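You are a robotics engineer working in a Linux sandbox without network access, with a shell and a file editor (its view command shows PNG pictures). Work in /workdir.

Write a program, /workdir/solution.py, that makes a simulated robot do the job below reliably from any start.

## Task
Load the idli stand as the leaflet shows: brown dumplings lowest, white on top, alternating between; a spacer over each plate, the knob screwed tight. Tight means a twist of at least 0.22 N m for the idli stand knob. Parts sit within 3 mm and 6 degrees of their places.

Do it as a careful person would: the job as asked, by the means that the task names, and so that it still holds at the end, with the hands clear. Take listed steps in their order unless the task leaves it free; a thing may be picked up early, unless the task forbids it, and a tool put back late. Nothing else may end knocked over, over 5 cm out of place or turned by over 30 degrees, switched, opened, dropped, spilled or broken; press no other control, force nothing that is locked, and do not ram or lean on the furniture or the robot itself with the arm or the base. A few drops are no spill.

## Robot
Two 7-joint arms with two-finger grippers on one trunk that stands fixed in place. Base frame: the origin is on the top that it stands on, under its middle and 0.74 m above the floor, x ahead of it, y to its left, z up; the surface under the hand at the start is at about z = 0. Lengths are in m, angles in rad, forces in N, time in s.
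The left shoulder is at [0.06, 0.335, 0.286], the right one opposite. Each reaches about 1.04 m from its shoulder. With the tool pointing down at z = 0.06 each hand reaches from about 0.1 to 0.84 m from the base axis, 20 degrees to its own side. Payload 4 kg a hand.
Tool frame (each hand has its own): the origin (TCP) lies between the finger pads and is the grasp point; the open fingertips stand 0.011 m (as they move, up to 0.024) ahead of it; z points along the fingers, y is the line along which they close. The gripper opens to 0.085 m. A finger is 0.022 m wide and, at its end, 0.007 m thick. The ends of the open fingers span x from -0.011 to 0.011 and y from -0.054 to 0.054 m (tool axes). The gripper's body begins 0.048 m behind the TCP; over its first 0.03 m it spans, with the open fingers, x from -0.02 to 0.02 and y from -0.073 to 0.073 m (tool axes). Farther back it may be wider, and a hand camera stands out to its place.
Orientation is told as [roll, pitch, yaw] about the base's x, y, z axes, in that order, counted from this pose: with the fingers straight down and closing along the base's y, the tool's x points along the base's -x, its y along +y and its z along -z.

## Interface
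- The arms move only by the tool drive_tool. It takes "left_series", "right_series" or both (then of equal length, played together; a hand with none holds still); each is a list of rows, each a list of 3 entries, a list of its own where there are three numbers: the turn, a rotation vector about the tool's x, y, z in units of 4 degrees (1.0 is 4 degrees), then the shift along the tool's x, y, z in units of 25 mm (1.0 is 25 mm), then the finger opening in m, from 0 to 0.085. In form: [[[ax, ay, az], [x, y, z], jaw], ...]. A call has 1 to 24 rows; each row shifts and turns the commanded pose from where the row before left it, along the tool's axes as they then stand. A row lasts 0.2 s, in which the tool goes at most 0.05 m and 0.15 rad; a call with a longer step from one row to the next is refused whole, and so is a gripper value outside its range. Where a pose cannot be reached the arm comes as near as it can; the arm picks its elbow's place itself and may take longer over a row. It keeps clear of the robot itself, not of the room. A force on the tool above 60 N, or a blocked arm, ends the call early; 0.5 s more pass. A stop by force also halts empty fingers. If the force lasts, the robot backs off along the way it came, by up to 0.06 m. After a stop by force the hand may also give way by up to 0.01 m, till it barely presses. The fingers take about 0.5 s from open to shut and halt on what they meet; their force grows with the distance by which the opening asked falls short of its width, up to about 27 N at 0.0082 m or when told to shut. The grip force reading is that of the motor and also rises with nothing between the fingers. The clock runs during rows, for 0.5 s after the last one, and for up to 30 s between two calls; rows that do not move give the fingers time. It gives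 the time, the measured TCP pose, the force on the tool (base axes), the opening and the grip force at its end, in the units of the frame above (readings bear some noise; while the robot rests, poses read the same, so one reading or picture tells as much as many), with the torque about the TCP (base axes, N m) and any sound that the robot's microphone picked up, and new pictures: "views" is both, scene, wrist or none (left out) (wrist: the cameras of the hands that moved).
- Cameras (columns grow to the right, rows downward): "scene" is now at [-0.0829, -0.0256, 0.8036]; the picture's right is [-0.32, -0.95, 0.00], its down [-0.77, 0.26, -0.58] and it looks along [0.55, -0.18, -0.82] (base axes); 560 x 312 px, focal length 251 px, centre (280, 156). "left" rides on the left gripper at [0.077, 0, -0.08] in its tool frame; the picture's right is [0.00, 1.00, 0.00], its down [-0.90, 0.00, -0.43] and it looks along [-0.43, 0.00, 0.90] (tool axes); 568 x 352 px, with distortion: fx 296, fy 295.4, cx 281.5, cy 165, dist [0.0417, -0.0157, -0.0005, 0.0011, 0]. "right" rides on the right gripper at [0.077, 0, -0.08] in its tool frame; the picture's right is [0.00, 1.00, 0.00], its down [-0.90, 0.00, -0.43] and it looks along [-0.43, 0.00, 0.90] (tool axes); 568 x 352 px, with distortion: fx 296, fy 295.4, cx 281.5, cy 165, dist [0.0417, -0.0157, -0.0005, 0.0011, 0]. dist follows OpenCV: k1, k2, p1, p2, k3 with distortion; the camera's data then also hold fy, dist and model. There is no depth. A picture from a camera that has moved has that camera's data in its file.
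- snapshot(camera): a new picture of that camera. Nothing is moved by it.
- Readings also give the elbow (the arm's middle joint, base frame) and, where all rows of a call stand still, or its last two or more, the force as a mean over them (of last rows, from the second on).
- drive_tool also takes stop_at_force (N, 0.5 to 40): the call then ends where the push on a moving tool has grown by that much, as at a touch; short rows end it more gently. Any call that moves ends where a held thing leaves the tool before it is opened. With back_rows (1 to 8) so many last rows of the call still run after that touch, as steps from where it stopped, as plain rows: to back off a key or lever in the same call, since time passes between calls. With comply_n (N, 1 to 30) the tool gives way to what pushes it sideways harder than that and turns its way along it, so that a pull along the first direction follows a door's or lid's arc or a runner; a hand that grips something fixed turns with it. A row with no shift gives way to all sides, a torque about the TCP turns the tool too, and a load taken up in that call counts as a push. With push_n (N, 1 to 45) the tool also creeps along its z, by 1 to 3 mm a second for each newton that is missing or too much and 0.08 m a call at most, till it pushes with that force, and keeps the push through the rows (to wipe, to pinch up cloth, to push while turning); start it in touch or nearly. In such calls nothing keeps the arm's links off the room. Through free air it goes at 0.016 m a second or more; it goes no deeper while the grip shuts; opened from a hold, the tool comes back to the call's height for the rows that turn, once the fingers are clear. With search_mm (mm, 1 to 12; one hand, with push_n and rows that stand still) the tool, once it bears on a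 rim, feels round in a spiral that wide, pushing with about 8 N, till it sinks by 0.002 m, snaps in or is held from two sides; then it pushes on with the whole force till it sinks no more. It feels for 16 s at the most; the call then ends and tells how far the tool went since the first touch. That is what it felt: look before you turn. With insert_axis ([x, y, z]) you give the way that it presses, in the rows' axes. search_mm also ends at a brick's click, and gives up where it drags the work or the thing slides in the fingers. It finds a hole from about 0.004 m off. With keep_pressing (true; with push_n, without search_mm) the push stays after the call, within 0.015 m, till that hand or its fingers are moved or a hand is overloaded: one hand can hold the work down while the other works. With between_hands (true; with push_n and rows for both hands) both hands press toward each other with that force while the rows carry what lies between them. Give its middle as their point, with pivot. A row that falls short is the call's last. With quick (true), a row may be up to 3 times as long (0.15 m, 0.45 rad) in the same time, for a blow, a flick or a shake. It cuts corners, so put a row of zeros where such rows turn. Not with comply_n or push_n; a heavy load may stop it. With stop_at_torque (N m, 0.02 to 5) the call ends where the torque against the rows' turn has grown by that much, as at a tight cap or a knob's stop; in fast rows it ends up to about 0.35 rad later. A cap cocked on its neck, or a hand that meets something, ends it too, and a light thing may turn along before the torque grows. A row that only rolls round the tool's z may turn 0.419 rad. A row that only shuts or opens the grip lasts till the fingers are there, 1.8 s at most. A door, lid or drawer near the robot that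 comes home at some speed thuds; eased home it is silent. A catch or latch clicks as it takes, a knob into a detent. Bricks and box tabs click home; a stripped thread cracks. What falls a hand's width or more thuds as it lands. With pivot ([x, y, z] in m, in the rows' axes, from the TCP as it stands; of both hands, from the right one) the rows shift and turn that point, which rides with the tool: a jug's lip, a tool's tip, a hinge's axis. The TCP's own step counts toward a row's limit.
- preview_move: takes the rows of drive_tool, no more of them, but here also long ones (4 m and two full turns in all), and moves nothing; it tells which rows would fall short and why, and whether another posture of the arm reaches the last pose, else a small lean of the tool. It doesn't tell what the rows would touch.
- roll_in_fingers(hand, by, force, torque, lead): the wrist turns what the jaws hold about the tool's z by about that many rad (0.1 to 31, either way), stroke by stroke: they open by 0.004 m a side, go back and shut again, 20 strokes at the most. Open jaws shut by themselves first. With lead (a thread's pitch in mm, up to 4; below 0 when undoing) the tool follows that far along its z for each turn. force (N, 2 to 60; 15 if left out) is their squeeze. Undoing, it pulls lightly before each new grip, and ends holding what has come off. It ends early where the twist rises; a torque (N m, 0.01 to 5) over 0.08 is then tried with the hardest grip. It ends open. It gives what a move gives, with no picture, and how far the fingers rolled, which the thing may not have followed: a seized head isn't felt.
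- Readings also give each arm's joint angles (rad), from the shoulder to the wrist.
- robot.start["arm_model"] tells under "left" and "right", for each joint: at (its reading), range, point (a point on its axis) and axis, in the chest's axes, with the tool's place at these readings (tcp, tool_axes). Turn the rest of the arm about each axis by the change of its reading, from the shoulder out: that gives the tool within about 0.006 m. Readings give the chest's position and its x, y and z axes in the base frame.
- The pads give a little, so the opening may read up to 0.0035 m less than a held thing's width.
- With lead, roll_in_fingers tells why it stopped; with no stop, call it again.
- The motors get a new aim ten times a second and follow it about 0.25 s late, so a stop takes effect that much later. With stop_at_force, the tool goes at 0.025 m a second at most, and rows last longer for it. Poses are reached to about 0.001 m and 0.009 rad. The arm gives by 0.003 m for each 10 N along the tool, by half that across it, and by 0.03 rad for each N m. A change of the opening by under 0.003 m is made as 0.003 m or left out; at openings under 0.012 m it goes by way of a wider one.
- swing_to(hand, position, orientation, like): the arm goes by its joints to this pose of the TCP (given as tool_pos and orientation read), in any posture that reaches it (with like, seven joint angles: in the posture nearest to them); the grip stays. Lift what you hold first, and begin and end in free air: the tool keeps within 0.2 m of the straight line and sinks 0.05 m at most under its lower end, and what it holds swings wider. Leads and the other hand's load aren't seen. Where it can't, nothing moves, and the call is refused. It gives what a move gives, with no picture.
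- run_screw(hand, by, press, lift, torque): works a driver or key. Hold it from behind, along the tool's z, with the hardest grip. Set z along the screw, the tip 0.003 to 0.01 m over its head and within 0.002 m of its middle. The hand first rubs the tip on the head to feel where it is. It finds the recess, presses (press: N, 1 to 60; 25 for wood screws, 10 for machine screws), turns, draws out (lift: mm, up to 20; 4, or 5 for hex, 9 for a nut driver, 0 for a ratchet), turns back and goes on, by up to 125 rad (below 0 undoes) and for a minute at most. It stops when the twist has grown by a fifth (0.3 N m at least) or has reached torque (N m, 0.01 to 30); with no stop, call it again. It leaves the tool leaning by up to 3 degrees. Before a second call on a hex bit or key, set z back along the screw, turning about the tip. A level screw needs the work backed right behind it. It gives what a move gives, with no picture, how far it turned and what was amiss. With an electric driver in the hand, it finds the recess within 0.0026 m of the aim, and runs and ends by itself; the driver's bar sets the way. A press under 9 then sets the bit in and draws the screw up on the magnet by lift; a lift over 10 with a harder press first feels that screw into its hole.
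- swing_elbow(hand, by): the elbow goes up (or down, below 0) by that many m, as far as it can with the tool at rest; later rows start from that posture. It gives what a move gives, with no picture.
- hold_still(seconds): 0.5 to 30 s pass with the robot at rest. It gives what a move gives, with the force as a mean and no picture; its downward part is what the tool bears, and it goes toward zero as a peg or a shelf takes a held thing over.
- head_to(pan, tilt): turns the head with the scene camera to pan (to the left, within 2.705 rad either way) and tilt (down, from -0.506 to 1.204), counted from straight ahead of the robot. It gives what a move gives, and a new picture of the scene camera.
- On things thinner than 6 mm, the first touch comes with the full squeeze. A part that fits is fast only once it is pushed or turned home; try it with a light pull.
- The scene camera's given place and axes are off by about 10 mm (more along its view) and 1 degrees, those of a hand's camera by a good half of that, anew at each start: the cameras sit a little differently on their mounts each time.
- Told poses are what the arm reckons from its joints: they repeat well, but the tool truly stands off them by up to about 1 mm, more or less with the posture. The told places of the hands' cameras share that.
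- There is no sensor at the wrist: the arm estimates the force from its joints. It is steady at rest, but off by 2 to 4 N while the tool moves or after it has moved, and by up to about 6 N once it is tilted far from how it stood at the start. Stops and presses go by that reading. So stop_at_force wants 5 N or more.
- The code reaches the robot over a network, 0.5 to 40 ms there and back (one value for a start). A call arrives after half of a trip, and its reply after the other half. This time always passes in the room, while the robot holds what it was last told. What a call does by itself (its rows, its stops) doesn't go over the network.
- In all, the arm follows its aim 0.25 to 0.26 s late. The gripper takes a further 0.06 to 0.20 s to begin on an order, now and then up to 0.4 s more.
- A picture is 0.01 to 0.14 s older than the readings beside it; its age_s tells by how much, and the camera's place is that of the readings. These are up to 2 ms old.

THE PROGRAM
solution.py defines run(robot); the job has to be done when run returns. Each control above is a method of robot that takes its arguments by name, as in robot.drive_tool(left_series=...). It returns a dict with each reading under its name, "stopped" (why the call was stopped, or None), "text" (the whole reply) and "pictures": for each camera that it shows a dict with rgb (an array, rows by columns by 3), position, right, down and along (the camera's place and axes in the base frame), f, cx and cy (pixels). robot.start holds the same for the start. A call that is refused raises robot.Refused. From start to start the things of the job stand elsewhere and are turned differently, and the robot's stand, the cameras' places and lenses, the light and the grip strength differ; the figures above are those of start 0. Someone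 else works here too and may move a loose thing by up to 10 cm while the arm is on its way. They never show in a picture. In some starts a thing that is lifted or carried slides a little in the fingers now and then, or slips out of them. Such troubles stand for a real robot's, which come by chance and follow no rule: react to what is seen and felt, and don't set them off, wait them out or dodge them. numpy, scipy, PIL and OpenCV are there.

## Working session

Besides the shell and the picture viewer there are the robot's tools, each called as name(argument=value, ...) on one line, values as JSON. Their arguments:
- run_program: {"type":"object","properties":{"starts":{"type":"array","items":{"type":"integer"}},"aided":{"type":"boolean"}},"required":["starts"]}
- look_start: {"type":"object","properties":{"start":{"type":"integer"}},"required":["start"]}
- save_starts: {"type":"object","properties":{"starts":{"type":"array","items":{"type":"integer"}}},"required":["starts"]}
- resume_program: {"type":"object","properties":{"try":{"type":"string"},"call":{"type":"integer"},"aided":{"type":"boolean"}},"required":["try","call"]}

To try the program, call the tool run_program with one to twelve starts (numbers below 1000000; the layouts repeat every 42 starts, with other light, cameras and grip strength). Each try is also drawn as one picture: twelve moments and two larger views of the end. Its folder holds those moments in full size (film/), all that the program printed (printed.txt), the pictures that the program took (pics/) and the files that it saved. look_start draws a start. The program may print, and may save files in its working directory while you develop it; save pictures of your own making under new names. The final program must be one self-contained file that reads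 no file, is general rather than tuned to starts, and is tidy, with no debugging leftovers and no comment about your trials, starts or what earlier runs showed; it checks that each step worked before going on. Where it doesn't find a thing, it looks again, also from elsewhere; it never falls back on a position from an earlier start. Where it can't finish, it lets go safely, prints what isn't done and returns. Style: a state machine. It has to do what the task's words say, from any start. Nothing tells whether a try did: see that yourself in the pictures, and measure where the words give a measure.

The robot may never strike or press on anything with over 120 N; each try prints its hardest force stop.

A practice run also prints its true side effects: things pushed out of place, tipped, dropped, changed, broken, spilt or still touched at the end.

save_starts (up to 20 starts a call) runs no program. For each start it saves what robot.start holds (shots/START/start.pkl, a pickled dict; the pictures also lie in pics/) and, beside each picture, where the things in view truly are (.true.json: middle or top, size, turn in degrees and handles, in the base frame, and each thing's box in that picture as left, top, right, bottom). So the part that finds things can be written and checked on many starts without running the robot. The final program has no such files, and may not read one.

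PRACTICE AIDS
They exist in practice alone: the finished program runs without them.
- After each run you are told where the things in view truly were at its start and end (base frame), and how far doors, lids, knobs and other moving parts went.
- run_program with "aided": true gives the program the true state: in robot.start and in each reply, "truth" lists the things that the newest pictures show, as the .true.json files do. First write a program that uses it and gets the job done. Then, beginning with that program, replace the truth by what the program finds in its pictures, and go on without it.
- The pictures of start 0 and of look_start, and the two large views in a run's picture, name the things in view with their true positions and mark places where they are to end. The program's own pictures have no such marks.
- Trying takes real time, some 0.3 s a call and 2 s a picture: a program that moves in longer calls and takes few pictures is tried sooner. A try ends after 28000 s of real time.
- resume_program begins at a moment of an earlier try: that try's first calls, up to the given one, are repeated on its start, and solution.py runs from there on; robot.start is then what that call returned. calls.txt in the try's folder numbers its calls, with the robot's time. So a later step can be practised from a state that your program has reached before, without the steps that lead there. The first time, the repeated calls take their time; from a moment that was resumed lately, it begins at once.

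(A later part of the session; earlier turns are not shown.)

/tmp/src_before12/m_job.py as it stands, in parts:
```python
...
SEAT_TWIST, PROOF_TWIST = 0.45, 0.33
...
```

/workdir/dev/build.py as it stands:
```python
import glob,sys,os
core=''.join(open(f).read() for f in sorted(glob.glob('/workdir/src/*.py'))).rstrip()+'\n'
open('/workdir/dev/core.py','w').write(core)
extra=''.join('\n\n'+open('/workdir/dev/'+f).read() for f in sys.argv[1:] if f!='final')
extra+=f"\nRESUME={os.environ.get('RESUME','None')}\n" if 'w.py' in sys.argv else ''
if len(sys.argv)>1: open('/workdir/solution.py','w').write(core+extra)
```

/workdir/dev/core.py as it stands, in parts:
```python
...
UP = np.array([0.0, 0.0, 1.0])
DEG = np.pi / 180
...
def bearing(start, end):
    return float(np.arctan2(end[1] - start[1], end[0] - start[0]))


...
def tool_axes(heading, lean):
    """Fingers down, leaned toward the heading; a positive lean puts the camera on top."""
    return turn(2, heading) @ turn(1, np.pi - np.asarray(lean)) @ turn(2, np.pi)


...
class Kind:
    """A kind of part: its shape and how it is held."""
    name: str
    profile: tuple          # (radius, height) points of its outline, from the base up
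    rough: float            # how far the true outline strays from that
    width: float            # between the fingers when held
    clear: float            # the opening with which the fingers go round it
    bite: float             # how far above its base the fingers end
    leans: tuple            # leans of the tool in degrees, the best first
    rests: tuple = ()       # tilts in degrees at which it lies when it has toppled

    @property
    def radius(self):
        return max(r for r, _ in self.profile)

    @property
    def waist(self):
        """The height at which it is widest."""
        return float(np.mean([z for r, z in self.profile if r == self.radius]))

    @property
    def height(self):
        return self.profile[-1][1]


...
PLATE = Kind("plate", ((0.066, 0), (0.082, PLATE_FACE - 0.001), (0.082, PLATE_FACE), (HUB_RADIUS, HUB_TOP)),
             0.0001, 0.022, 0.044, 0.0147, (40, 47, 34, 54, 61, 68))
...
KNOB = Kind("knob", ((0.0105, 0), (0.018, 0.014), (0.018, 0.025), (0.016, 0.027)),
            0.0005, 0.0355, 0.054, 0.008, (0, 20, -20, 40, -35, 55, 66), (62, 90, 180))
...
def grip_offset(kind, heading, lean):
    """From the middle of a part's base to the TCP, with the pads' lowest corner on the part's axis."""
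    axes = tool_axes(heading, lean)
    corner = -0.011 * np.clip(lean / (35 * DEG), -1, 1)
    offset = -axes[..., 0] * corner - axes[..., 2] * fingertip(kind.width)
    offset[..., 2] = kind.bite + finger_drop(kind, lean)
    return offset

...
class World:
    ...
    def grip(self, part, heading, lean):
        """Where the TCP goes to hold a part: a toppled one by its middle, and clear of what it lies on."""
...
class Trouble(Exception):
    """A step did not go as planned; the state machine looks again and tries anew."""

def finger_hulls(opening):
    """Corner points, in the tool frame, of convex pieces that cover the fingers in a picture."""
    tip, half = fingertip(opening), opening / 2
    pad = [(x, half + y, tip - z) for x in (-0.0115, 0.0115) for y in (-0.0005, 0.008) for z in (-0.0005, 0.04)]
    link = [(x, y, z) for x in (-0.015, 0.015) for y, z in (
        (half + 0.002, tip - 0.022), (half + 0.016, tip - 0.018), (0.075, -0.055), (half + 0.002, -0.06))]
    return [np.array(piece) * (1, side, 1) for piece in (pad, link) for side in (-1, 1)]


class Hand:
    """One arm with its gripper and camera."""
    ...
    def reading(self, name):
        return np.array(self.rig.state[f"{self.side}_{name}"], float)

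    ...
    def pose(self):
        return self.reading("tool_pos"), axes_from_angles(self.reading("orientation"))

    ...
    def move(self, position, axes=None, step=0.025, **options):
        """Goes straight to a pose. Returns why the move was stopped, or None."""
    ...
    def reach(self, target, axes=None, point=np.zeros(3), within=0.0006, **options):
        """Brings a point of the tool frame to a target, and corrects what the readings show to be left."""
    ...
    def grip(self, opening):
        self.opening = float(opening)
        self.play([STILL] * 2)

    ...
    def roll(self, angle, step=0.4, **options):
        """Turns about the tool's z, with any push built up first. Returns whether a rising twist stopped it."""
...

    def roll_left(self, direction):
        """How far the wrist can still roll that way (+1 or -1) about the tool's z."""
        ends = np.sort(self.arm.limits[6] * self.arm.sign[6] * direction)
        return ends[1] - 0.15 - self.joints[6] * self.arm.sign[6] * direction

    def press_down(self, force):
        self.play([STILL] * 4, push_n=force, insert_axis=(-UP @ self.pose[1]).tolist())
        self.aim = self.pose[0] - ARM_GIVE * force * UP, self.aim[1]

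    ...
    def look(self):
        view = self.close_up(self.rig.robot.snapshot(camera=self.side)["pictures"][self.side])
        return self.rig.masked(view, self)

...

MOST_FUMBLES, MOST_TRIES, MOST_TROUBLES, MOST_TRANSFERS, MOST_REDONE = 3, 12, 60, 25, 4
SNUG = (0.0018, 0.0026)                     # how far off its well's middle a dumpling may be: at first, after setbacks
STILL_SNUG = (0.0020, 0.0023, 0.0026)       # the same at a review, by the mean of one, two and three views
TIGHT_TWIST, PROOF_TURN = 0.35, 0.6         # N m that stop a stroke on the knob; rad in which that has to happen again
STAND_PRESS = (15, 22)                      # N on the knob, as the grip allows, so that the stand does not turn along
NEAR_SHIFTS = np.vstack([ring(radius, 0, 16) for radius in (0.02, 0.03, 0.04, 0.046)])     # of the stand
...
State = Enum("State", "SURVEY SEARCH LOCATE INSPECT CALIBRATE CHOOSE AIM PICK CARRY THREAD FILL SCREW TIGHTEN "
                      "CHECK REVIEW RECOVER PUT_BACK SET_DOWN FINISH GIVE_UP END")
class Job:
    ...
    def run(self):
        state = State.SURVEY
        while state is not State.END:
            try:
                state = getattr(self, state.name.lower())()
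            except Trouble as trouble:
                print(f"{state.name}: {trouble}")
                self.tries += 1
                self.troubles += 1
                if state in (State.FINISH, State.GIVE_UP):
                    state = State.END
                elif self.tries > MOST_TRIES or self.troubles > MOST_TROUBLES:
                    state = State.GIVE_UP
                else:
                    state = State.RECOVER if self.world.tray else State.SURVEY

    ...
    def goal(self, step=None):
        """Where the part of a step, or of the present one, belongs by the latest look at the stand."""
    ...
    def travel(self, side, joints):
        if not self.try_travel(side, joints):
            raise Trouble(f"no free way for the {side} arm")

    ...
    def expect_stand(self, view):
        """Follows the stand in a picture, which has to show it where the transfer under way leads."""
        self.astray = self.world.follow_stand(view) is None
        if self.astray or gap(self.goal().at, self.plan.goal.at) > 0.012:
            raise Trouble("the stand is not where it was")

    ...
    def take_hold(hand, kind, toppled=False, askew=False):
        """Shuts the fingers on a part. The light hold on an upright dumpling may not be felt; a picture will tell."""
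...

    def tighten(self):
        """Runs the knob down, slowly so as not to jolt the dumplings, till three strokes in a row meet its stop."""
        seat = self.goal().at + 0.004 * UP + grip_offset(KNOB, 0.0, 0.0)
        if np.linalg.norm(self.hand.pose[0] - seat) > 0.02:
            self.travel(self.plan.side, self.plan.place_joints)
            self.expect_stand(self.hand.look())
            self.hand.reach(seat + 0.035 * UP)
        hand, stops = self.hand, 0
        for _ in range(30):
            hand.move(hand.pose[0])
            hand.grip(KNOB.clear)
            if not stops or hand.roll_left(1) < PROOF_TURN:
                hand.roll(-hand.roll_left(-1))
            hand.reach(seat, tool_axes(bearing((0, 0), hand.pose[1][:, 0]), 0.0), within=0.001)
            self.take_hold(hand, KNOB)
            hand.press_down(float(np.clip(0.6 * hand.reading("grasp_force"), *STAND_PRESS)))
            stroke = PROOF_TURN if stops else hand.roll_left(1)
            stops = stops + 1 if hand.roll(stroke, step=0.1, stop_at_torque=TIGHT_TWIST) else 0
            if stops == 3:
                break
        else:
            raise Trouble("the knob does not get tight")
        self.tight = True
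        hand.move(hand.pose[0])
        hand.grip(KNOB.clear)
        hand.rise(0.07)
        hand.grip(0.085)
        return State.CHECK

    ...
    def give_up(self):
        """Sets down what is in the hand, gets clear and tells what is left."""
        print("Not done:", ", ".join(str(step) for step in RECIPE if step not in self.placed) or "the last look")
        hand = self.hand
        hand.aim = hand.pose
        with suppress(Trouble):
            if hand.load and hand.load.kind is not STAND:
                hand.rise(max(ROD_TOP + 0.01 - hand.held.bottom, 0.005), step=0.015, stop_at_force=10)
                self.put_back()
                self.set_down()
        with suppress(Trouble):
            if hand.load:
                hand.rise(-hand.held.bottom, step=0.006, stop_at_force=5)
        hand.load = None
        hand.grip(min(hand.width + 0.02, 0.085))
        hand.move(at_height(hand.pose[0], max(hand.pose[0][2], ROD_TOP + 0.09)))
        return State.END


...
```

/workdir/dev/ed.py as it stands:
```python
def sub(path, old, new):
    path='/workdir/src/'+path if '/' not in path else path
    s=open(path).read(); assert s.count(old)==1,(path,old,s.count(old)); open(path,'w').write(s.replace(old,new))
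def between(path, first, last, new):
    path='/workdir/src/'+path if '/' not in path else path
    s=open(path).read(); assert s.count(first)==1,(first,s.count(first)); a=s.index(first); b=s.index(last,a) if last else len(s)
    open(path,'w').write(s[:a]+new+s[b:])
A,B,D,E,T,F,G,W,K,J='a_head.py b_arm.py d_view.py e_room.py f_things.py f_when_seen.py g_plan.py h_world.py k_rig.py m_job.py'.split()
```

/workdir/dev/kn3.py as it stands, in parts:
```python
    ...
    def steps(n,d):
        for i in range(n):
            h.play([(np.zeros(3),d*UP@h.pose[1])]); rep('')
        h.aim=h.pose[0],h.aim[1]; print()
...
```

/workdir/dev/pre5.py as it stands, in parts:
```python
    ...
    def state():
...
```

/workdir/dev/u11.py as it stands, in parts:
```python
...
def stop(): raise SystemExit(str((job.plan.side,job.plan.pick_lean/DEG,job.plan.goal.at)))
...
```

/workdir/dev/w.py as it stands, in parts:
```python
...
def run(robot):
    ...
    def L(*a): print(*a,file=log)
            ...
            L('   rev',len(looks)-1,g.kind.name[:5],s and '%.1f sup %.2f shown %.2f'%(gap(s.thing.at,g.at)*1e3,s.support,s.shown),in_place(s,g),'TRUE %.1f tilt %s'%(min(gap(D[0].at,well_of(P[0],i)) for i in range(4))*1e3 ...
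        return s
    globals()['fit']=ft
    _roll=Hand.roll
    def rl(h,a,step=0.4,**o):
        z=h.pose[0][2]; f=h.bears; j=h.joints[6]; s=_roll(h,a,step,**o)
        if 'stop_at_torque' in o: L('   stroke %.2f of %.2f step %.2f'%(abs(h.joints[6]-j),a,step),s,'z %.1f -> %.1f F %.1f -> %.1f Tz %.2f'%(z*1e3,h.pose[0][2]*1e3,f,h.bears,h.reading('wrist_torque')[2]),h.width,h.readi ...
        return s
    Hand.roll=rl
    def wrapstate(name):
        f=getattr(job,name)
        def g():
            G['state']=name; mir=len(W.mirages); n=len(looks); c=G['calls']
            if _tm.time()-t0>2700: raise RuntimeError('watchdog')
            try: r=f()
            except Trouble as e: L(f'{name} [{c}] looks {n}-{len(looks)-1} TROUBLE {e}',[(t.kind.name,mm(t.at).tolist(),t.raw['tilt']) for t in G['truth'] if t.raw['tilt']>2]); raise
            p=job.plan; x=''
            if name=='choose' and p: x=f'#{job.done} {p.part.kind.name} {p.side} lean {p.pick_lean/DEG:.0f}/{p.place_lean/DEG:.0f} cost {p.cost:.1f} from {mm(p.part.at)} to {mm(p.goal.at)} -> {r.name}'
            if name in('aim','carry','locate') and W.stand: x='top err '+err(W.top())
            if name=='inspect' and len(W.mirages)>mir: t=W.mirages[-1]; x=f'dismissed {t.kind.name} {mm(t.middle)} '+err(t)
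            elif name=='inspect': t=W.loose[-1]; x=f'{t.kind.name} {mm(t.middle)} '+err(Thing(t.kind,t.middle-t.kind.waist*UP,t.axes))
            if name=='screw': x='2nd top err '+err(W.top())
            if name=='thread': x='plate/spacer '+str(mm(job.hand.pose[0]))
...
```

```bash
cd /workdir; ls runs | tail -12; cat runs/074*/log.txt | cut -c1-200 | grep -v hold | head -120
```

```text
069_start113
069_start126
069_start127
069_start128
069_start129
069_start130
069_start131
070_start111
071_start111
072_start111
073_start113
074_start111
survey [0] looks 0-1 t26 r25 table [419.2   1.8   0. ] -1 leaflet [469.2 324.3   0. ] tray [679.6  14.1   0. ] 2
   stroke 3.67 of 5.08 step 0.30 False z 189.7 -> 189.1 F -22.7 -> -19.2 Tz 0.00 0.0353 38.4
  > stroke False hand -169.9 knob [-161.0] plate [-134.0] rel 199.0 Tz 0.0 F -19 0.0353
     * 17 drive_tool stopped in row 15 (left hand): the torque grew by the amount asked; the com  [411.4 -45.  189.2] F [-2.7, 0.5, 1.7] Tz 0.06 w 0.0353 38.9
   stroke 3.00 of 4.44 step 0.30 True z 189.6 -> 189.2 F -22.2 -> -1.7 Tz 0.06 0.0353 38.9
  > stroke True hand -169.3 knob [-53.0] plate [-134.0] rel 307.0 Tz 0.06 F -2 0.0353
   stroke 3.18 of 4.44 step 0.30 False z 189.2 -> 188.9 F -21.8 -> -20.9 Tz 0.28 0.0353 38.6
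  > stroke False hand -173.4 knob [52.0] plate [-134.0] rel 52.0 Tz 0.28 F -21 0.0353
   stroke 3.26 of 4.55 step 0.30 False z 189.0 -> 188.6 F -22.4 -> -20.1 Tz 0.02 0.0356 38.6
  > stroke False hand -173.2 knob [151.0] plate [-134.0] rel 151.0 Tz 0.02 F -20 0.0356
   stroke 3.29 of 4.51 step 0.30 False z 189.5 -> 189.0 F -22.8 -> -21.2 Tz 0.28 0.0356 38.4
  > stroke False hand -172.8 knob [-107.0] plate [-134.0] rel 253.0 Tz 0.28 F -21 0.0356
     * 52 drive_tool stopped in row 16 (left hand): the torque grew by the amount asked; the com  [411.6 -45.6 188.1] F [-0.1, -0.1, 1.5] Tz 0.32 w 0.0356 38.3
   stroke 3.30 of 4.55 step 0.30 True z 188.5 -> 188.1 F -22.5 -> -1.5 Tz 0.32 0.0356 38.3
  > stroke True hand -170.3 knob [-8.0] plate [-134.0] rel 352.0 Tz 0.32 F -2 0.0356
   stroke 4.02 of 4.60 step 0.10 False z 188.6 -> 187.7 F -23.0 -> -19.3 Tz 0.19 0.0353 38.7
  > stroke False hand -173.0 knob [88.0] plate [-134.0] rel 88.0 Tz 0.19 F -19 0.0353
     * 70 drive_tool stopped in row 8 (left hand): the torque grew by the amount asked; the comm  [413.4 -44.8 189.2] F [-1.9, 0.8, 2.7] Tz -0.04 w 0.0356 38.5
   stroke 0.65 of 5.13 step 0.10 True z 189.3 -> 189.2 F -21.6 -> -2.7 Tz -0.04 0.0356 38.5
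  > stroke True hand 85.1 knob [47.0] plate [-134.0] rel 47.0 Tz -0.04 F -3 0.0356
  > gripped hand 85.1 knob [47.0] plate [-134.0] rel 47.0 Tz -0.21 F -22 0.0356
     * 78 drive_tool stopped in row 4 (left hand): the torque grew by the amount asked; the comm  [413.5 -44.6 188.5] F [0.1, -1.2, 1.9] Tz -0.08 w 0.0356 38.5
   stroke 0.23 of 0.60 step 0.10 True z 188.5 -> 188.5 F -22.2 -> -1.9 Tz -0.08 0.0356 38.5
  > proof True hand 70.1 knob [32.0] plate [-134.0] rel 32.0 Tz -0.08 F -2 0.0356
  > gripped hand 70.1 knob [32.0] plate [-134.0] rel 32.0 Tz 0.1 F -23 0.0356
   stroke 0.53 of 0.60 step 0.10 False z 188.8 -> 188.7 F -23.1 -> -21.4 Tz 0.03 0.0356 38.3
  > proof False hand 36.0 knob [-2.0] plate [-134.0] rel 358.0 Tz 0.03 F -21 0.0356
  > gripped hand 155.7 knob [-2.0] plate [-134.0] rel 358.0 Tz 0.08 F -23 0.0356
  > fwd22 hand 152.2 knob [-6.0] plate [-134.0] rel 354.0 Tz 0.07 F -23 0.0356
  > fwd22 hand 148.9 knob [-9.0] plate [-134.0] rel 351.0 Tz 0.04 F -23 0.0356
  > fwd22 hand 145.6 knob [-12.0] plate [-134.0] rel 348.0 Tz 0.21 F -23 0.0356
  > fwd22 hand 142.0 knob [-16.0] plate [-134.0] rel 344.0 Tz 0.03 F -24 0.0356
  > fwd22 hand 138.5 knob [-19.0] plate [-134.0] rel 341.0 Tz 0.08 F -24 0.0356
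  > fwd22 hand 135.2 knob [-23.0] plate [-134.0] rel 337.0 Tz 0.09 F -24 0.0356
  > gripped hand 135.2 knob [-23.0] plate [-134.0] rel 337.0 Tz 0.0 F -2 0.0356
  > back0 hand 138.4 knob [-19.0] plate [-134.0] rel 341.0 Tz 0.06 F -2 0.0356
  > back0 hand 141.7 knob [-16.0] plate [-134.0] rel 344.0 Tz 0.13 F -2 0.0356
  > back0 hand 145.3 knob [-13.0] plate [-134.0] rel 347.0 Tz -0.18 F -4 0.0356
  > gripped hand 145.3 knob [-13.0] plate [-134.0] rel 347.0 Tz 0.08 F -22 0.0356
  > back22 hand 148.4 knob [-10.0] plate [-134.0] rel 350.0 Tz 0.05 F -25 0.0356
  > back22 hand 151.9 knob [-6.0] plate [-134.0] rel 354.0 Tz 0.1 F -24 0.0356
  > back22 hand 155.2 knob [-3.0] plate [-134.0] rel 357.0 Tz 0.1 F -24 0.0356
  > back22 hand 158.8 knob [1.0] plate [-134.0] rel 1.0 Tz -0.09 F -23 0.0356
  > back22 hand 162.2 knob [4.0] plate [-134.0] rel 4.0 Tz -0.02 F -22 0.0356
  > back22 hand 165.7 knob [8.0] plate [-134.0] rel 8.0 Tz 0.16 F -23 0.0356
  > back22 hand 169.0 knob [11.0] plate [-134.0] rel 11.0 Tz 0.25 F -22 0.0356
  > back22 hand 172.5 knob [15.0] plate [-134.0] rel 15.0 Tz 0.13 F -23 0.0356
  > back22 hand 175.9 knob [18.0] plate [-134.0] rel 18.0 Tz 0.12 F -24 0.0356
  > back22 hand 179.6 knob [22.0] plate [-134.0] rel 22.0 Tz 0.09 F -21 0.0356
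  > gripped hand 179.6 knob [22.0] plate [-134.0] rel 22.0 Tz 0.12 F -2 0.0356
  > fwd0 hand 176.3 knob [18.0] plate [-134.0] rel 18.0 Tz 0.35 F -3 0.0356
  > fwd0 hand 173.3 knob [15.0] plate [-134.0] rel 15.0 Tz -0.09 F -5 0.0356
  > fwd0 hand 169.5 knob [12.0] plate [-134.0] rel 12.0 Tz 0.02 F -2 0.0356
  > fwd0 hand 166.1 knob [8.0] plate [-134.0] rel 8.0 Tz 0.1 F -2 0.0356
  > fwd0 hand 162.8 knob [5.0] plate [-134.0] rel 5.0 Tz 0.0 F -2 0.0356
  > fwd0 hand 159.1 knob [1.0] plate [-134.0] rel 1.0 Tz 0.09 F -3 0.0356
  > fwd0 hand 155.8 knob [-2.0] plate [-134.0] rel 358.0 Tz 0.33 F -2 0.0356
  > fwd0 hand 152.5 knob [-5.0] plate [-134.0] rel 355.0 Tz -0.03 F 0 0.0356
  > fwd0 hand 148.9 knob [-9.0] plate [-134.0] rel 351.0 Tz 0.06 F -1 0.0356
  > fwd0 hand 145.5 knob [-12.0] plate [-134.0] rel 348.0 Tz 0.2 F -1 0.0356
  > fwd0 hand 142.2 knob [-16.0] plate [-134.0] rel 344.0 Tz 0.01 F -2 0.0356
  > fwd0 hand 138.7 knob [-19.0] plate [-134.0] rel 341.0 Tz 0.03 F -2 0.0356
  > gripped hand 138.6 knob [-19.0] plate [-134.0] rel 341.0 Tz -0.04 F -16 0.0356
  > fwd15 hand 135.2 knob [-23.0] plate [-134.0] rel 337.0 Tz 0.22 F -16 0.0356
  > fwd15 hand 131.8 knob [-26.0] plate [-134.0] rel 334.0 Tz -0.08 F -15 0.0356
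  > fwd15 hand 128.6 knob [-29.0] plate [-134.0] rel 331.0 Tz 0.18 F -16 0.0356
  > fwd15 hand 125.0 knob [-33.0] plate [-134.0] rel 327.0 Tz -0.12 F -15 0.0356
  > fwd15 hand 121.4 knob [-36.0] plate [-134.0] rel 324.0 Tz 0.22 F -14 0.0356
  > fwd15 hand 118.0 knob [-40.0] plate [-134.0] rel 320.0 Tz 0.36 F -16 0.0356
  > fwd15 hand 114.7 knob [-43.0] plate [-134.0] rel 317.0 Tz 0.23 F -15 0.0356
```

```bash
cd /workdir/dev; cat > pre7.py <<'EOF'
def probe(job,L,G,mm):
    h=job.hand; h.opening=0.0; rig=job.rig; last=[0,0]
    def rep(tag):
        rig.robot.snapshot(camera=h.side); T=G['truth']; k=[t.raw['yaw'] for t in T if t.kind is KNOB]; p=[t.raw['yaw'] for t in T if t.kind is PLATE and t.at[2]>0.1]
        L('  >',tag,'hand %.1f'%(bearing((0,0),h.pose[1][:,0])/DEG),'knob',k,'plate',p,'rel',k and p and (k[0]-p[0])%360,'Tz',h.reading('wrist_torque')[2],'F %.0f'%h.bears,h.width)
        return p[0]
    seat=job.goal().at + 0.004 * UP + grip_offset(KNOB, 0.0, 0.0)
    def regrip(back,press):
        h.move(h.pose[0]); h.grip(KNOB.clear); tz=[]
        if back: h.roll(-h.roll_left(-1)); tz.append(h.reading('wrist_torque')[2])
        h.reach(seat, tool_axes(bearing((0, 0), h.pose[1][:, 0]), 0.0), within=0.001); tz.append(h.reading('wrist_torque')[2]); job.take_hold(h,KNOB); tz.append(h.reading('wrist_torque')[2])
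        if press: h.press_down(press); tz.append(h.reading('wrist_torque')[2])
        L('  idle',[float(x) for x in tz])
    p0=rep('start')
    for n in range(20):
        regrip(True,18); s=h.roll(h.roll_left(1),step=0.1 if n>3 else 0.3,stop_at_torque=0.35); p=rep(f'stroke {s}')
        if abs(p-p0)>1.5: break
    regrip(True,18); rep('gripped')
    for n in range(10): h.roll(0.035); rep('fwd18')
    regrip(True,12); rep('gripped')
    for n in range(8): h.roll(0.035); rep('fwd12')
    regrip(True,24); rep('gripped')
    for n in range(8): h.roll(0.035); rep('fwd24')
    regrip(False,0); rep('gripped')
    for n in range(8): h.roll(0.035); rep('fwd0')
    regrip(False,22); rep('gripped')
    for n in range(12): h.roll(-0.05); rep('back22')
    regrip(False,22); rep('gripped')
    for n in range(16): h.roll(0.05); rep('fwd22')
    job.tighten=lambda: State.END
EOF
RESUME="('069_start111',93,'TIGHTEN','left','probe(job,L,G,mm)')" ./py build.py w.py pre7.py
```

```text
(no output)
```

resume_program(try="069_start111", call=547, aided=true)

```text
start 111: the program ran to its end; ended at 1155 s after 263 calls; force stops 0; side effects: idli knob is still touched; picture: runs/075_start111/film.png
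truly, at the start (base frame, m): idli stand foot middle [0.413, -0.044, 0.081], turned 1.0 degrees; idli plate middle [0.196, -0.101, 0.013], turned -4.0 degrees; brass spacer middle [0.427, -0.22, 0.009], turned 113.0 degrees; ragi dumpling middle [0.581, -0.057, 0.021], turned 2.0 degrees; ragi dumpling middle [0.646, 0.014, 0.021], turned 39.0 degrees; ragi dumpling middle [0.712, 0.084, 0.021], turned 76.0 degrees; ragi dumpling middle [0.784, -0.05, 0.021], turned 113.0 degrees; idli plate middle [0.215, 0.116, 0.013], turned 9.0 degrees; brass spacer middle [0.503, 0.129, 0.009], turned 79.0 degrees; ragi dumpling middle [0.576, 0.079, 0.021], turned 150.0 degrees; rice dumpling middle [0.649, -0.054, 0.021], turned -173.0 degrees; ragi dumpling middle [0.714, 0.016, 0.021], turned -136.0 degrees; rice dumpling middle [0.78, 0.086, 0.021], turned -99.0 degrees; idli plate middle [0.001, 0.159, 0.013], turned 90.0 degrees; brass spacer middle [0.501, 0.07, 0.009], turned -10.0 degrees; rice dumpling middle [0.578, 0.011, 0.021], turned -62.0 degrees
truly, at the end (base frame, m): idli stand foot middle [0.42, -0.049, 0.081], turned -51.0 degrees; idli plate middle [0.42, -0.049, 0.035], turned -7.0 degrees; ragi dumpling middle [0.449, -0.087, 0.04], turned -63.0 degrees; ragi dumpling middle [0.466, -0.055, 0.084], turned -66.0 degrees; ragi dumpling middle [0.374, -0.045, 0.084], turned 150.0 degrees; idli plate middle [0.42, -0.049, 0.079], turned -52.0 degrees; brass spacer middle [0.42, -0.049, 0.145], turned 6.0 degrees; rice dumpling middle [0.415, -0.095, 0.084], turned 32.0 degrees; ragi dumpling middle [0.383, -0.079, 0.04], turned -128.0 degrees; rice dumpling middle [0.449, -0.086, 0.128], turned 96.0 degrees; idli plate middle [0.42, -0.049, 0.123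], turned 173.0 degrees; rice dumpling middle [0.427, -0.004, 0.084], turned -136.0 degrees; rice dumpling middle [0.457, -0.021, 0.128], turned -150.0 degrees; rice dumpling middle [0.392, -0.013, 0.128], turned -150.0 degrees; rice dumpling middle [0.384, -0.077, 0.128], turned -107.0 degrees; idli stand knob middle [0.42, -0.049, 0.169], turned 105.0 degrees
tilted []
done 18 troubles 0 real 345
```

```bash
cd /workdir; cat runs/075*/log.txt | cut -c1-170 | grep -v hold | sed 's/stopped in row//' | head -150
```

```text
survey [0] looks 0-1 t26 r25 table [419.2   1.8   0. ] -1 leaflet [469.2 324.3   0. ] tray [679.6  14.1   0. ] 2
  > start hand -169.6 knob [130.0] plate [-134.0] rel 264.0 Tz -0.04 F 10 0.0356
  idle [0.25, 0.11, 0.27, 0.26]
   stroke 3.65 of 5.07 step 0.30 False z 189.7 -> 189.2 F -19.1 -> -18.1 Tz 0.01 0.0353 38.8
  > stroke False hand -169.4 knob [-161.0] plate [-134.0] rel 333.0 Tz 0.01 F -18 0.0353
  idle [0.05, 0.12, 0.06, 0.08]
   stroke 3.06 of 4.44 step 0.30 False z 189.3 -> 189.0 F -18.0 -> -16.9 Tz 0.15 0.0353 39.6
  > stroke False hand -171.9 knob [-56.0] plate [-134.0] rel 78.0 Tz 0.15 F -17 0.0353
  idle [0.06, 0.19, 0.09, 0.11]
   stroke 3.19 of 4.47 step 0.30 False z 189.1 -> 188.7 F -17.7 -> -15.3 Tz 0.03 0.0356 38.7
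  > stroke False hand -174.2 knob [49.0] plate [-134.0] rel 183.0 Tz 0.03 F -15 0.0356
  idle [0.15, 0.08, 0.0, 0.01]
   stroke 3.30 of 4.50 step 0.30 False z 189.8 -> 189.3 F -18.6 -> -15.4 Tz 0.24 0.0356 38.6
  > stroke False hand -172.3 knob [150.0] plate [-134.0] rel 284.0 Tz 0.24 F -15 0.0356
  idle [0.21, 0.14, 0.12, 0.15]
   stroke 4.03 of 4.60 step 0.10 False z 188.9 -> 188.4 F -18.5 -> -14.9 Tz 0.12 0.0356 38.1
  > stroke False hand -172.3 knob [-114.0] plate [-134.0] rel 20.0 Tz 0.12 F -15 0.0356
  idle [0.05, 0.02, -0.02, -0.02]
   stroke 4.54 of 5.17 step 0.10 False z 189.6 -> 188.7 F -18.9 -> -15.4 Tz 0.24 0.0356 38.4
  > stroke False hand -169.0 knob [-50.0] plate [-134.0] rel 84.0 Tz 0.24 F -15 0.0356
  idle [0.28, 0.15, 0.03, 0.03]
   stroke 4.57 of 5.18 step 0.10 False z 188.3 -> 187.7 F -18.7 -> -16.7 Tz -0.02 0.0356 38.7
  > stroke False hand -168.4 knob [13.0] plate [-134.0] rel 147.0 Tz -0.02 F -17 0.0356
  idle [0.02, 0.06, 0.04, 0.04]
     * 79 drive_tool  10 (left hand): the torque grew by the amount asked; the com  [413.9 -46.  188.5] F [-1.8, 0.5, 2.1] Tz -0.11 w 0.0356 38.6
   stroke 2.92 of 5.19 step 0.10 True z 189.4 -> 188.5 F -17.8 -> -2.1 Tz -0.11 0.0356 38.6
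  > stroke True hand -58.7 knob [-175.0] plate [-134.0] rel 319.0 Tz -0.11 F -2 0.0356
  idle [0.04, 0.01, 0.07, 0.07]
     * 87 drive_tool  3 (left hand): the torque grew by the amount asked; the comm  [412.6 -44.2 189.6] F [-2.5, -0.7, 0.3] Tz -0.02 w 0.0356 38.8
   stroke 0.17 of 5.43 step 0.10 True z 189.6 -> 189.6 F -18.0 -> -0.3 Tz -0.02 0.0356 38.8
  > stroke True hand 133.5 knob [175.0] plate [-133.0] rel 308.0 Tz -0.02 F -0 0.0356
  idle [0.02, -0.04, 0.06, 0.08]
     * 95 drive_tool  2 (left hand): the torque grew by the amount asked; the comm  [412.  -44.9 188.9] F [-3.6, -0.3, 3.2] Tz -0.16 w 0.0356 39.3
   stroke 0.02 of 5.78 step 0.10 True z 188.9 -> 188.9 F -18.7 -> -3.2 Tz -0.16 0.0356 39.3
  > stroke True hand 164.2 knob [174.0] plate [-131.0] rel 305.0 Tz -0.16 F -3 0.0356
  idle [0.09, 0.09, 0.04, 0.06]
  > gripped hand 167.4 knob [174.0] plate [-131.0] rel 305.0 Tz 0.06 F -18 0.0356
  > fwd18 hand 166.1 knob [173.0] plate [-132.0] rel 305.0 Tz 0.42 F -17 0.0356
  > fwd18 hand 164.5 knob [171.0] plate [-132.0] rel 303.0 Tz 0.72 F -17 0.0356
  > fwd18 hand 162.7 knob [169.0] plate [-132.0] rel 301.0 Tz 0.61 F -19 0.0356
  > fwd18 hand 160.3 knob [167.0] plate [-133.0] rel 300.0 Tz 0.57 F -18 0.0356
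  > fwd18 hand 158.9 knob [166.0] plate [-134.0] rel 300.0 Tz 0.59 F -16 0.0356
  > fwd18 hand 156.5 knob [163.0] plate [-135.0] rel 298.0 Tz 0.79 F -18 0.0356
  > fwd18 hand 154.4 knob [161.0] plate [-136.0] rel 297.0 Tz 0.63 F -17 0.0356
  > fwd18 hand 152.7 knob [160.0] plate [-137.0] rel 297.0 Tz 0.54 F -15 0.0356
  > fwd18 hand 150.5 knob [158.0] plate [-138.0] rel 296.0 Tz 0.76 F -16 0.0356
  > fwd18 hand 148.5 knob [156.0] plate [-140.0] rel 296.0 Tz 0.46 F -18 0.0356
  idle [0.2, 0.04, -0.02, 0.02]
  > gripped hand 166.5 knob [155.0] plate [-140.0] rel 295.0 Tz 0.02 F -13 0.0356
  > fwd12 hand 165.3 knob [154.0] plate [-141.0] rel 295.0 Tz 0.64 F -15 0.0356
  > fwd12 hand 163.4 knob [153.0] plate [-143.0] rel 296.0 Tz 0.43 F -13 0.0356
  > fwd12 hand 161.1 knob [151.0] plate [-145.0] rel 296.0 Tz 0.37 F -14 0.0356
  > fwd12 hand 159.4 knob [149.0] plate [-146.0] rel 295.0 Tz 0.54 F -14 0.0356
  > fwd12 hand 157.2 knob [147.0] plate [-148.0] rel 295.0 Tz 0.62 F -15 0.0356
  > fwd12 hand 155.3 knob [145.0] plate [-150.0] rel 295.0 Tz 0.55 F -13 0.0356
  > fwd12 hand 153.1 knob [143.0] plate [-151.0] rel 294.0 Tz 0.51 F -13 0.0356
  > fwd12 hand 151.1 knob [141.0] plate [-153.0] rel 294.0 Tz 0.77 F -12 0.0356
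  idle [0.12, 0.09, 0.05, 0.06]
  > gripped hand 167.0 knob [141.0] plate [-154.0] rel 295.0 Tz 0.06 F -24 0.0356
  > fwd24 hand 166.1 knob [140.0] plate [-154.0] rel 294.0 Tz 0.81 F -26 0.0356
  > fwd24 hand 164.2 knob [139.0] plate [-155.0] rel 294.0 Tz 0.86 F -24 0.0356
  > fwd24 hand 162.3 knob [138.0] plate [-156.0] rel 294.0 Tz 0.58 F -26 0.0356
  > fwd24 hand 160.5 knob [136.0] plate [-157.0] rel 293.0 Tz 0.76 F -20 0.0356
  > fwd24 hand 158.6 knob [135.0] plate [-157.0] rel 292.0 Tz 0.8 F -21 0.0356
  > fwd24 hand 156.1 knob [132.0] plate [-159.0] rel 291.0 Tz 0.68 F -22 0.0356
  > fwd24 hand 154.3 knob [131.0] plate [-160.0] rel 291.0 Tz 0.69 F -22 0.0356
  > fwd24 hand 152.3 knob [130.0] plate [-161.0] rel 291.0 Tz 0.85 F -22 0.0356
  idle [0.13, 0.12]
  > gripped hand 149.3 knob [129.0] plate [-162.0] rel 291.0 Tz 0.12 F 0 0.036
  > fwd0 hand 147.7 knob [127.0] plate [-164.0] rel 291.0 Tz 0.4 F -4 0.036
  > fwd0 hand 145.8 knob [125.0] plate [-166.0] rel 291.0 Tz 0.44 F -4 0.036
  > fwd0 hand 143.7 knob [123.0] plate [-168.0] rel 291.0 Tz 0.23 F -4 0.036
  > fwd0 hand 141.8 knob [121.0] plate [-169.0] rel 290.0 Tz 0.35 F -4 0.036
  > fwd0 hand 139.5 knob [119.0] plate [-172.0] rel 291.0 Tz 0.04 F -5 0.036
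  > fwd0 hand 137.5 knob [117.0] plate [-174.0] rel 291.0 Tz 0.4 F -5 0.036
  > fwd0 hand 135.5 knob [115.0] plate [-176.0] rel 291.0 Tz 0.27 F -6 0.036
  > fwd0 hand 133.6 knob [113.0] plate [-177.0] rel 290.0 Tz 0.46 F -2 0.036
  idle [0.06, 0.1, 0.1]
  > gripped hand 132.9 knob [113.0] plate [-178.0] rel 291.0 Tz 0.1 F -22 0.036
  > back22 hand 134.8 knob [114.0] plate [-177.0] rel 291.0 Tz -0.43 F -20 0.0356
  > back22 hand 137.7 knob [116.0] plate [-175.0] rel 291.0 Tz -0.57 F -19 0.0356
  > back22 hand 140.4 knob [118.0] plate [-173.0] rel 291.0 Tz -0.49 F -19 0.0356
  > back22 hand 143.2 knob [121.0] plate [-171.0] rel 292.0 Tz -0.18 F -19 0.0356
  > back22 hand 146.0 knob [124.0] plate [-171.0] rel 295.0 Tz -0.36 F -18 0.0356
  > back22 hand 148.8 knob [126.0] plate [-170.0] rel 296.0 Tz -0.48 F -18 0.0356
  > back22 hand 151.9 knob [129.0] plate [-170.0] rel 299.0 Tz -0.32 F -18 0.0356
  > back22 hand 154.9 knob [132.0] plate [-170.0] rel 302.0 Tz -0.51 F -19 0.0356
  > back22 hand 157.5 knob [135.0] plate [-170.0] rel 305.0 Tz -0.12 F -18 0.0356
  > back22 hand 160.6 knob [138.0] plate [-170.0] rel 308.0 Tz -0.48 F -18 0.0356
  > back22 hand 163.5 knob [141.0] plate [-170.0] rel 311.0 Tz -0.33 F -19 0.0356
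  > back22 hand 166.5 knob [144.0] plate [-170.0] rel 314.0 Tz -0.29 F -18 0.0356
  idle [0.31, -0.02, 0.13]
  > gripped hand 167.9 knob [145.0] plate [-169.0] rel 314.0 Tz 0.13 F -21 0.0356
  > fwd22 hand 165.8 knob [143.0] plate [-170.0] rel 313.0 Tz 0.43 F -21 0.0356
  > fwd22 hand 163.1 knob [140.0] plate [-170.0] rel 310.0 Tz 0.39 F -19 0.0356
  > fwd22 hand 160.4 knob [137.0] plate [-170.0] rel 307.0 Tz 0.57 F -21 0.0356
  > fwd22 hand 157.7 knob [135.0] plate [-170.0] rel 305.0 Tz 0.46 F -21 0.0356
  > fwd22 hand 154.9 knob [132.0] plate [-170.0] rel 302.0 Tz 0.63 F -21 0.0356
  > fwd22 hand 151.6 knob [129.0] plate [-171.0] rel 300.0 Tz 0.6 F -20 0.0356
  > fwd22 hand 149.5 knob [127.0] plate [-172.0] rel 299.0 Tz 0.68 F -21 0.0356
  > fwd22 hand 146.7 knob [124.0] plate [-172.0] rel 296.0 Tz 0.76 F -20 0.0356
  > fwd22 hand 143.3 knob [121.0] plate [-175.0] rel 296.0 Tz 0.66 F -21 0.0356
  > fwd22 hand 140.9 knob [119.0] plate [-177.0] rel 296.0 Tz 0.66 F -20 0.0356
  > fwd22 hand 137.9 knob [116.0] plate [-178.0] rel 294.0 Tz 0.79 F -20 0.0356
  > fwd22 hand 134.8 knob [113.0] plate [179.0] rel 294.0 Tz 0.7 F -20 0.0356
  > fwd22 hand 132.1 knob [110.0] plate [177.0] rel 293.0 Tz 0.66 F -19 0.0356
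  > fwd22 hand 129.4 knob [108.0] plate [175.0] rel 293.0 Tz 0.44 F -20 0.0356
  > fwd22 hand 126.4 knob [105.0] plate [173.0] rel 292.0 Tz 0.98 F -18 0.0356
  > fwd22 hand 123.5 knob [105.0] plate [173.0] rel 292.0 Tz 0.64 F -21 0.036
```

```bash
cd /workdir/dev; cat > e5.py <<'EOF'
from ed import *
between(J,'    def tighten(self):','        self.tight = True','''    def tighten(self):
        """Runs the knob down, slowly so as not to jolt the dumplings, and measures its twist after each stop."""
        seat = self.goal().at + 0.004 * UP + grip_offset(KNOB, 0.0, 0.0)
        if np.linalg.norm(self.hand.pose[0] - seat) > 0.02:
            self.travel(self.plan.side, self.plan.place_joints)
            self.expect_stand(self.hand.look())
            self.hand.reach(seat + 0.035 * UP)
        hand, idle, stopped = self.hand, [], False
        for _ in range(MOST_STROKES):
            hand.move(hand.pose[0])
            hand.grip(KNOB.clear)
            hand.roll(-hand.roll_left(-1))
            idle.append(hand.twist)
            hand.reach(seat, tool_axes(bearing((0, 0), hand.pose[1][:, 0]), 0.0), within=0.001)
            idle.append(hand.twist)
            self.take_hold(hand, KNOB)
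            hand.press_down(float(np.clip(0.6 * hand.reading("grasp_force"), *STAND_PRESS)))
            if not stopped:
                stopped = hand.roll(hand.roll_left(1), step=0.1, stop_at_torque=SEAT_TWIST)
            elif hand.mean_twist() - np.mean(idle) > PROOF_TWIST:
                break
            else:
                stopped = False
        else:
            raise Trouble("the knob does not get tight")
''')
sub(J,"TIGHT_TWIST, PROOF_TURN = 0.35, 0.6         # N m that stop a stroke on the knob; rad in which that has to happen again\n",
"SEAT_TWIST, PROOF_TWIST = 0.35, 0.28        # N m that stop a stroke on the knob; N m that it then has to bear\n")
sub(J,"MOST_FUMBLES, MOST_TRIES, MOST_TROUBLES, MOST_TRANSFERS, MOST_REDONE = 3, 12, 60, 25, 4","MOST_FUMBLES, MOST_TRIES, MOST_TROUBLES, MOST_TRANSFERS, MOST_REDONE, MOST_STROKES = 3, 12, 60, 25, 4, 45")
sub(K,'''    @property
    def held(self):''','''    @property
    def twist(self):
        """The torque on the tool about the upright."""
        return self.reading("wrist_torque")[2]

    @property
    def held(self):''')
sub(K,'''    def roll_left(self, direction):''','''    def mean_twist(self):
        """Turns on by a few small steps. Returns the mean of the twists read after them, as each one is noisy."""
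        twists = []
        for _ in range(6):
            self.roll(0.04)
            twists.append(self.twist)
        return np.mean(twists)

    def roll_left(self, direction):''')
sub(K,'''def finger_hulls(opening):''','''SETBACKS = (Trouble, ValueError, cv2.error)     # a fit to a hopeless picture may end in a numeric error


def finger_hulls(opening):''')
sub(J,"            except Trouble as trouble:\n                print(f\"{state.name}","            except SETBACKS as trouble:\n                print(f\"{state.name}")
sub(J,"""        with suppress(Trouble):
            if hand.load and""","""        with suppress(*SETBACKS):
            if hand.load and""")
sub('/workdir/dev/w.py',"    Hand.roll=rl\n","""    Hand.roll=rl
    _mt=Hand.mean_twist
    def mt(h):
        import sys
        t=_mt(h); idle=sys._getframe(1).f_locals.get('idle',[0]); L('   twist %.2f idle %.2f (%d)'%(t,np.mean(idle),len(idle))); return t
    Hand.mean_twist=mt
""")
EOF
./py e5.py; ./py build.py w.py; grep -n "suppress" ../src/*.py; awk 'length>120' core.py | head
```

```text
../src/a_head.py:7:from contextlib import suppress
../src/m_job.py:882:        with suppress(*SETBACKS):
../src/m_job.py:887:        with suppress(Trouble):
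```

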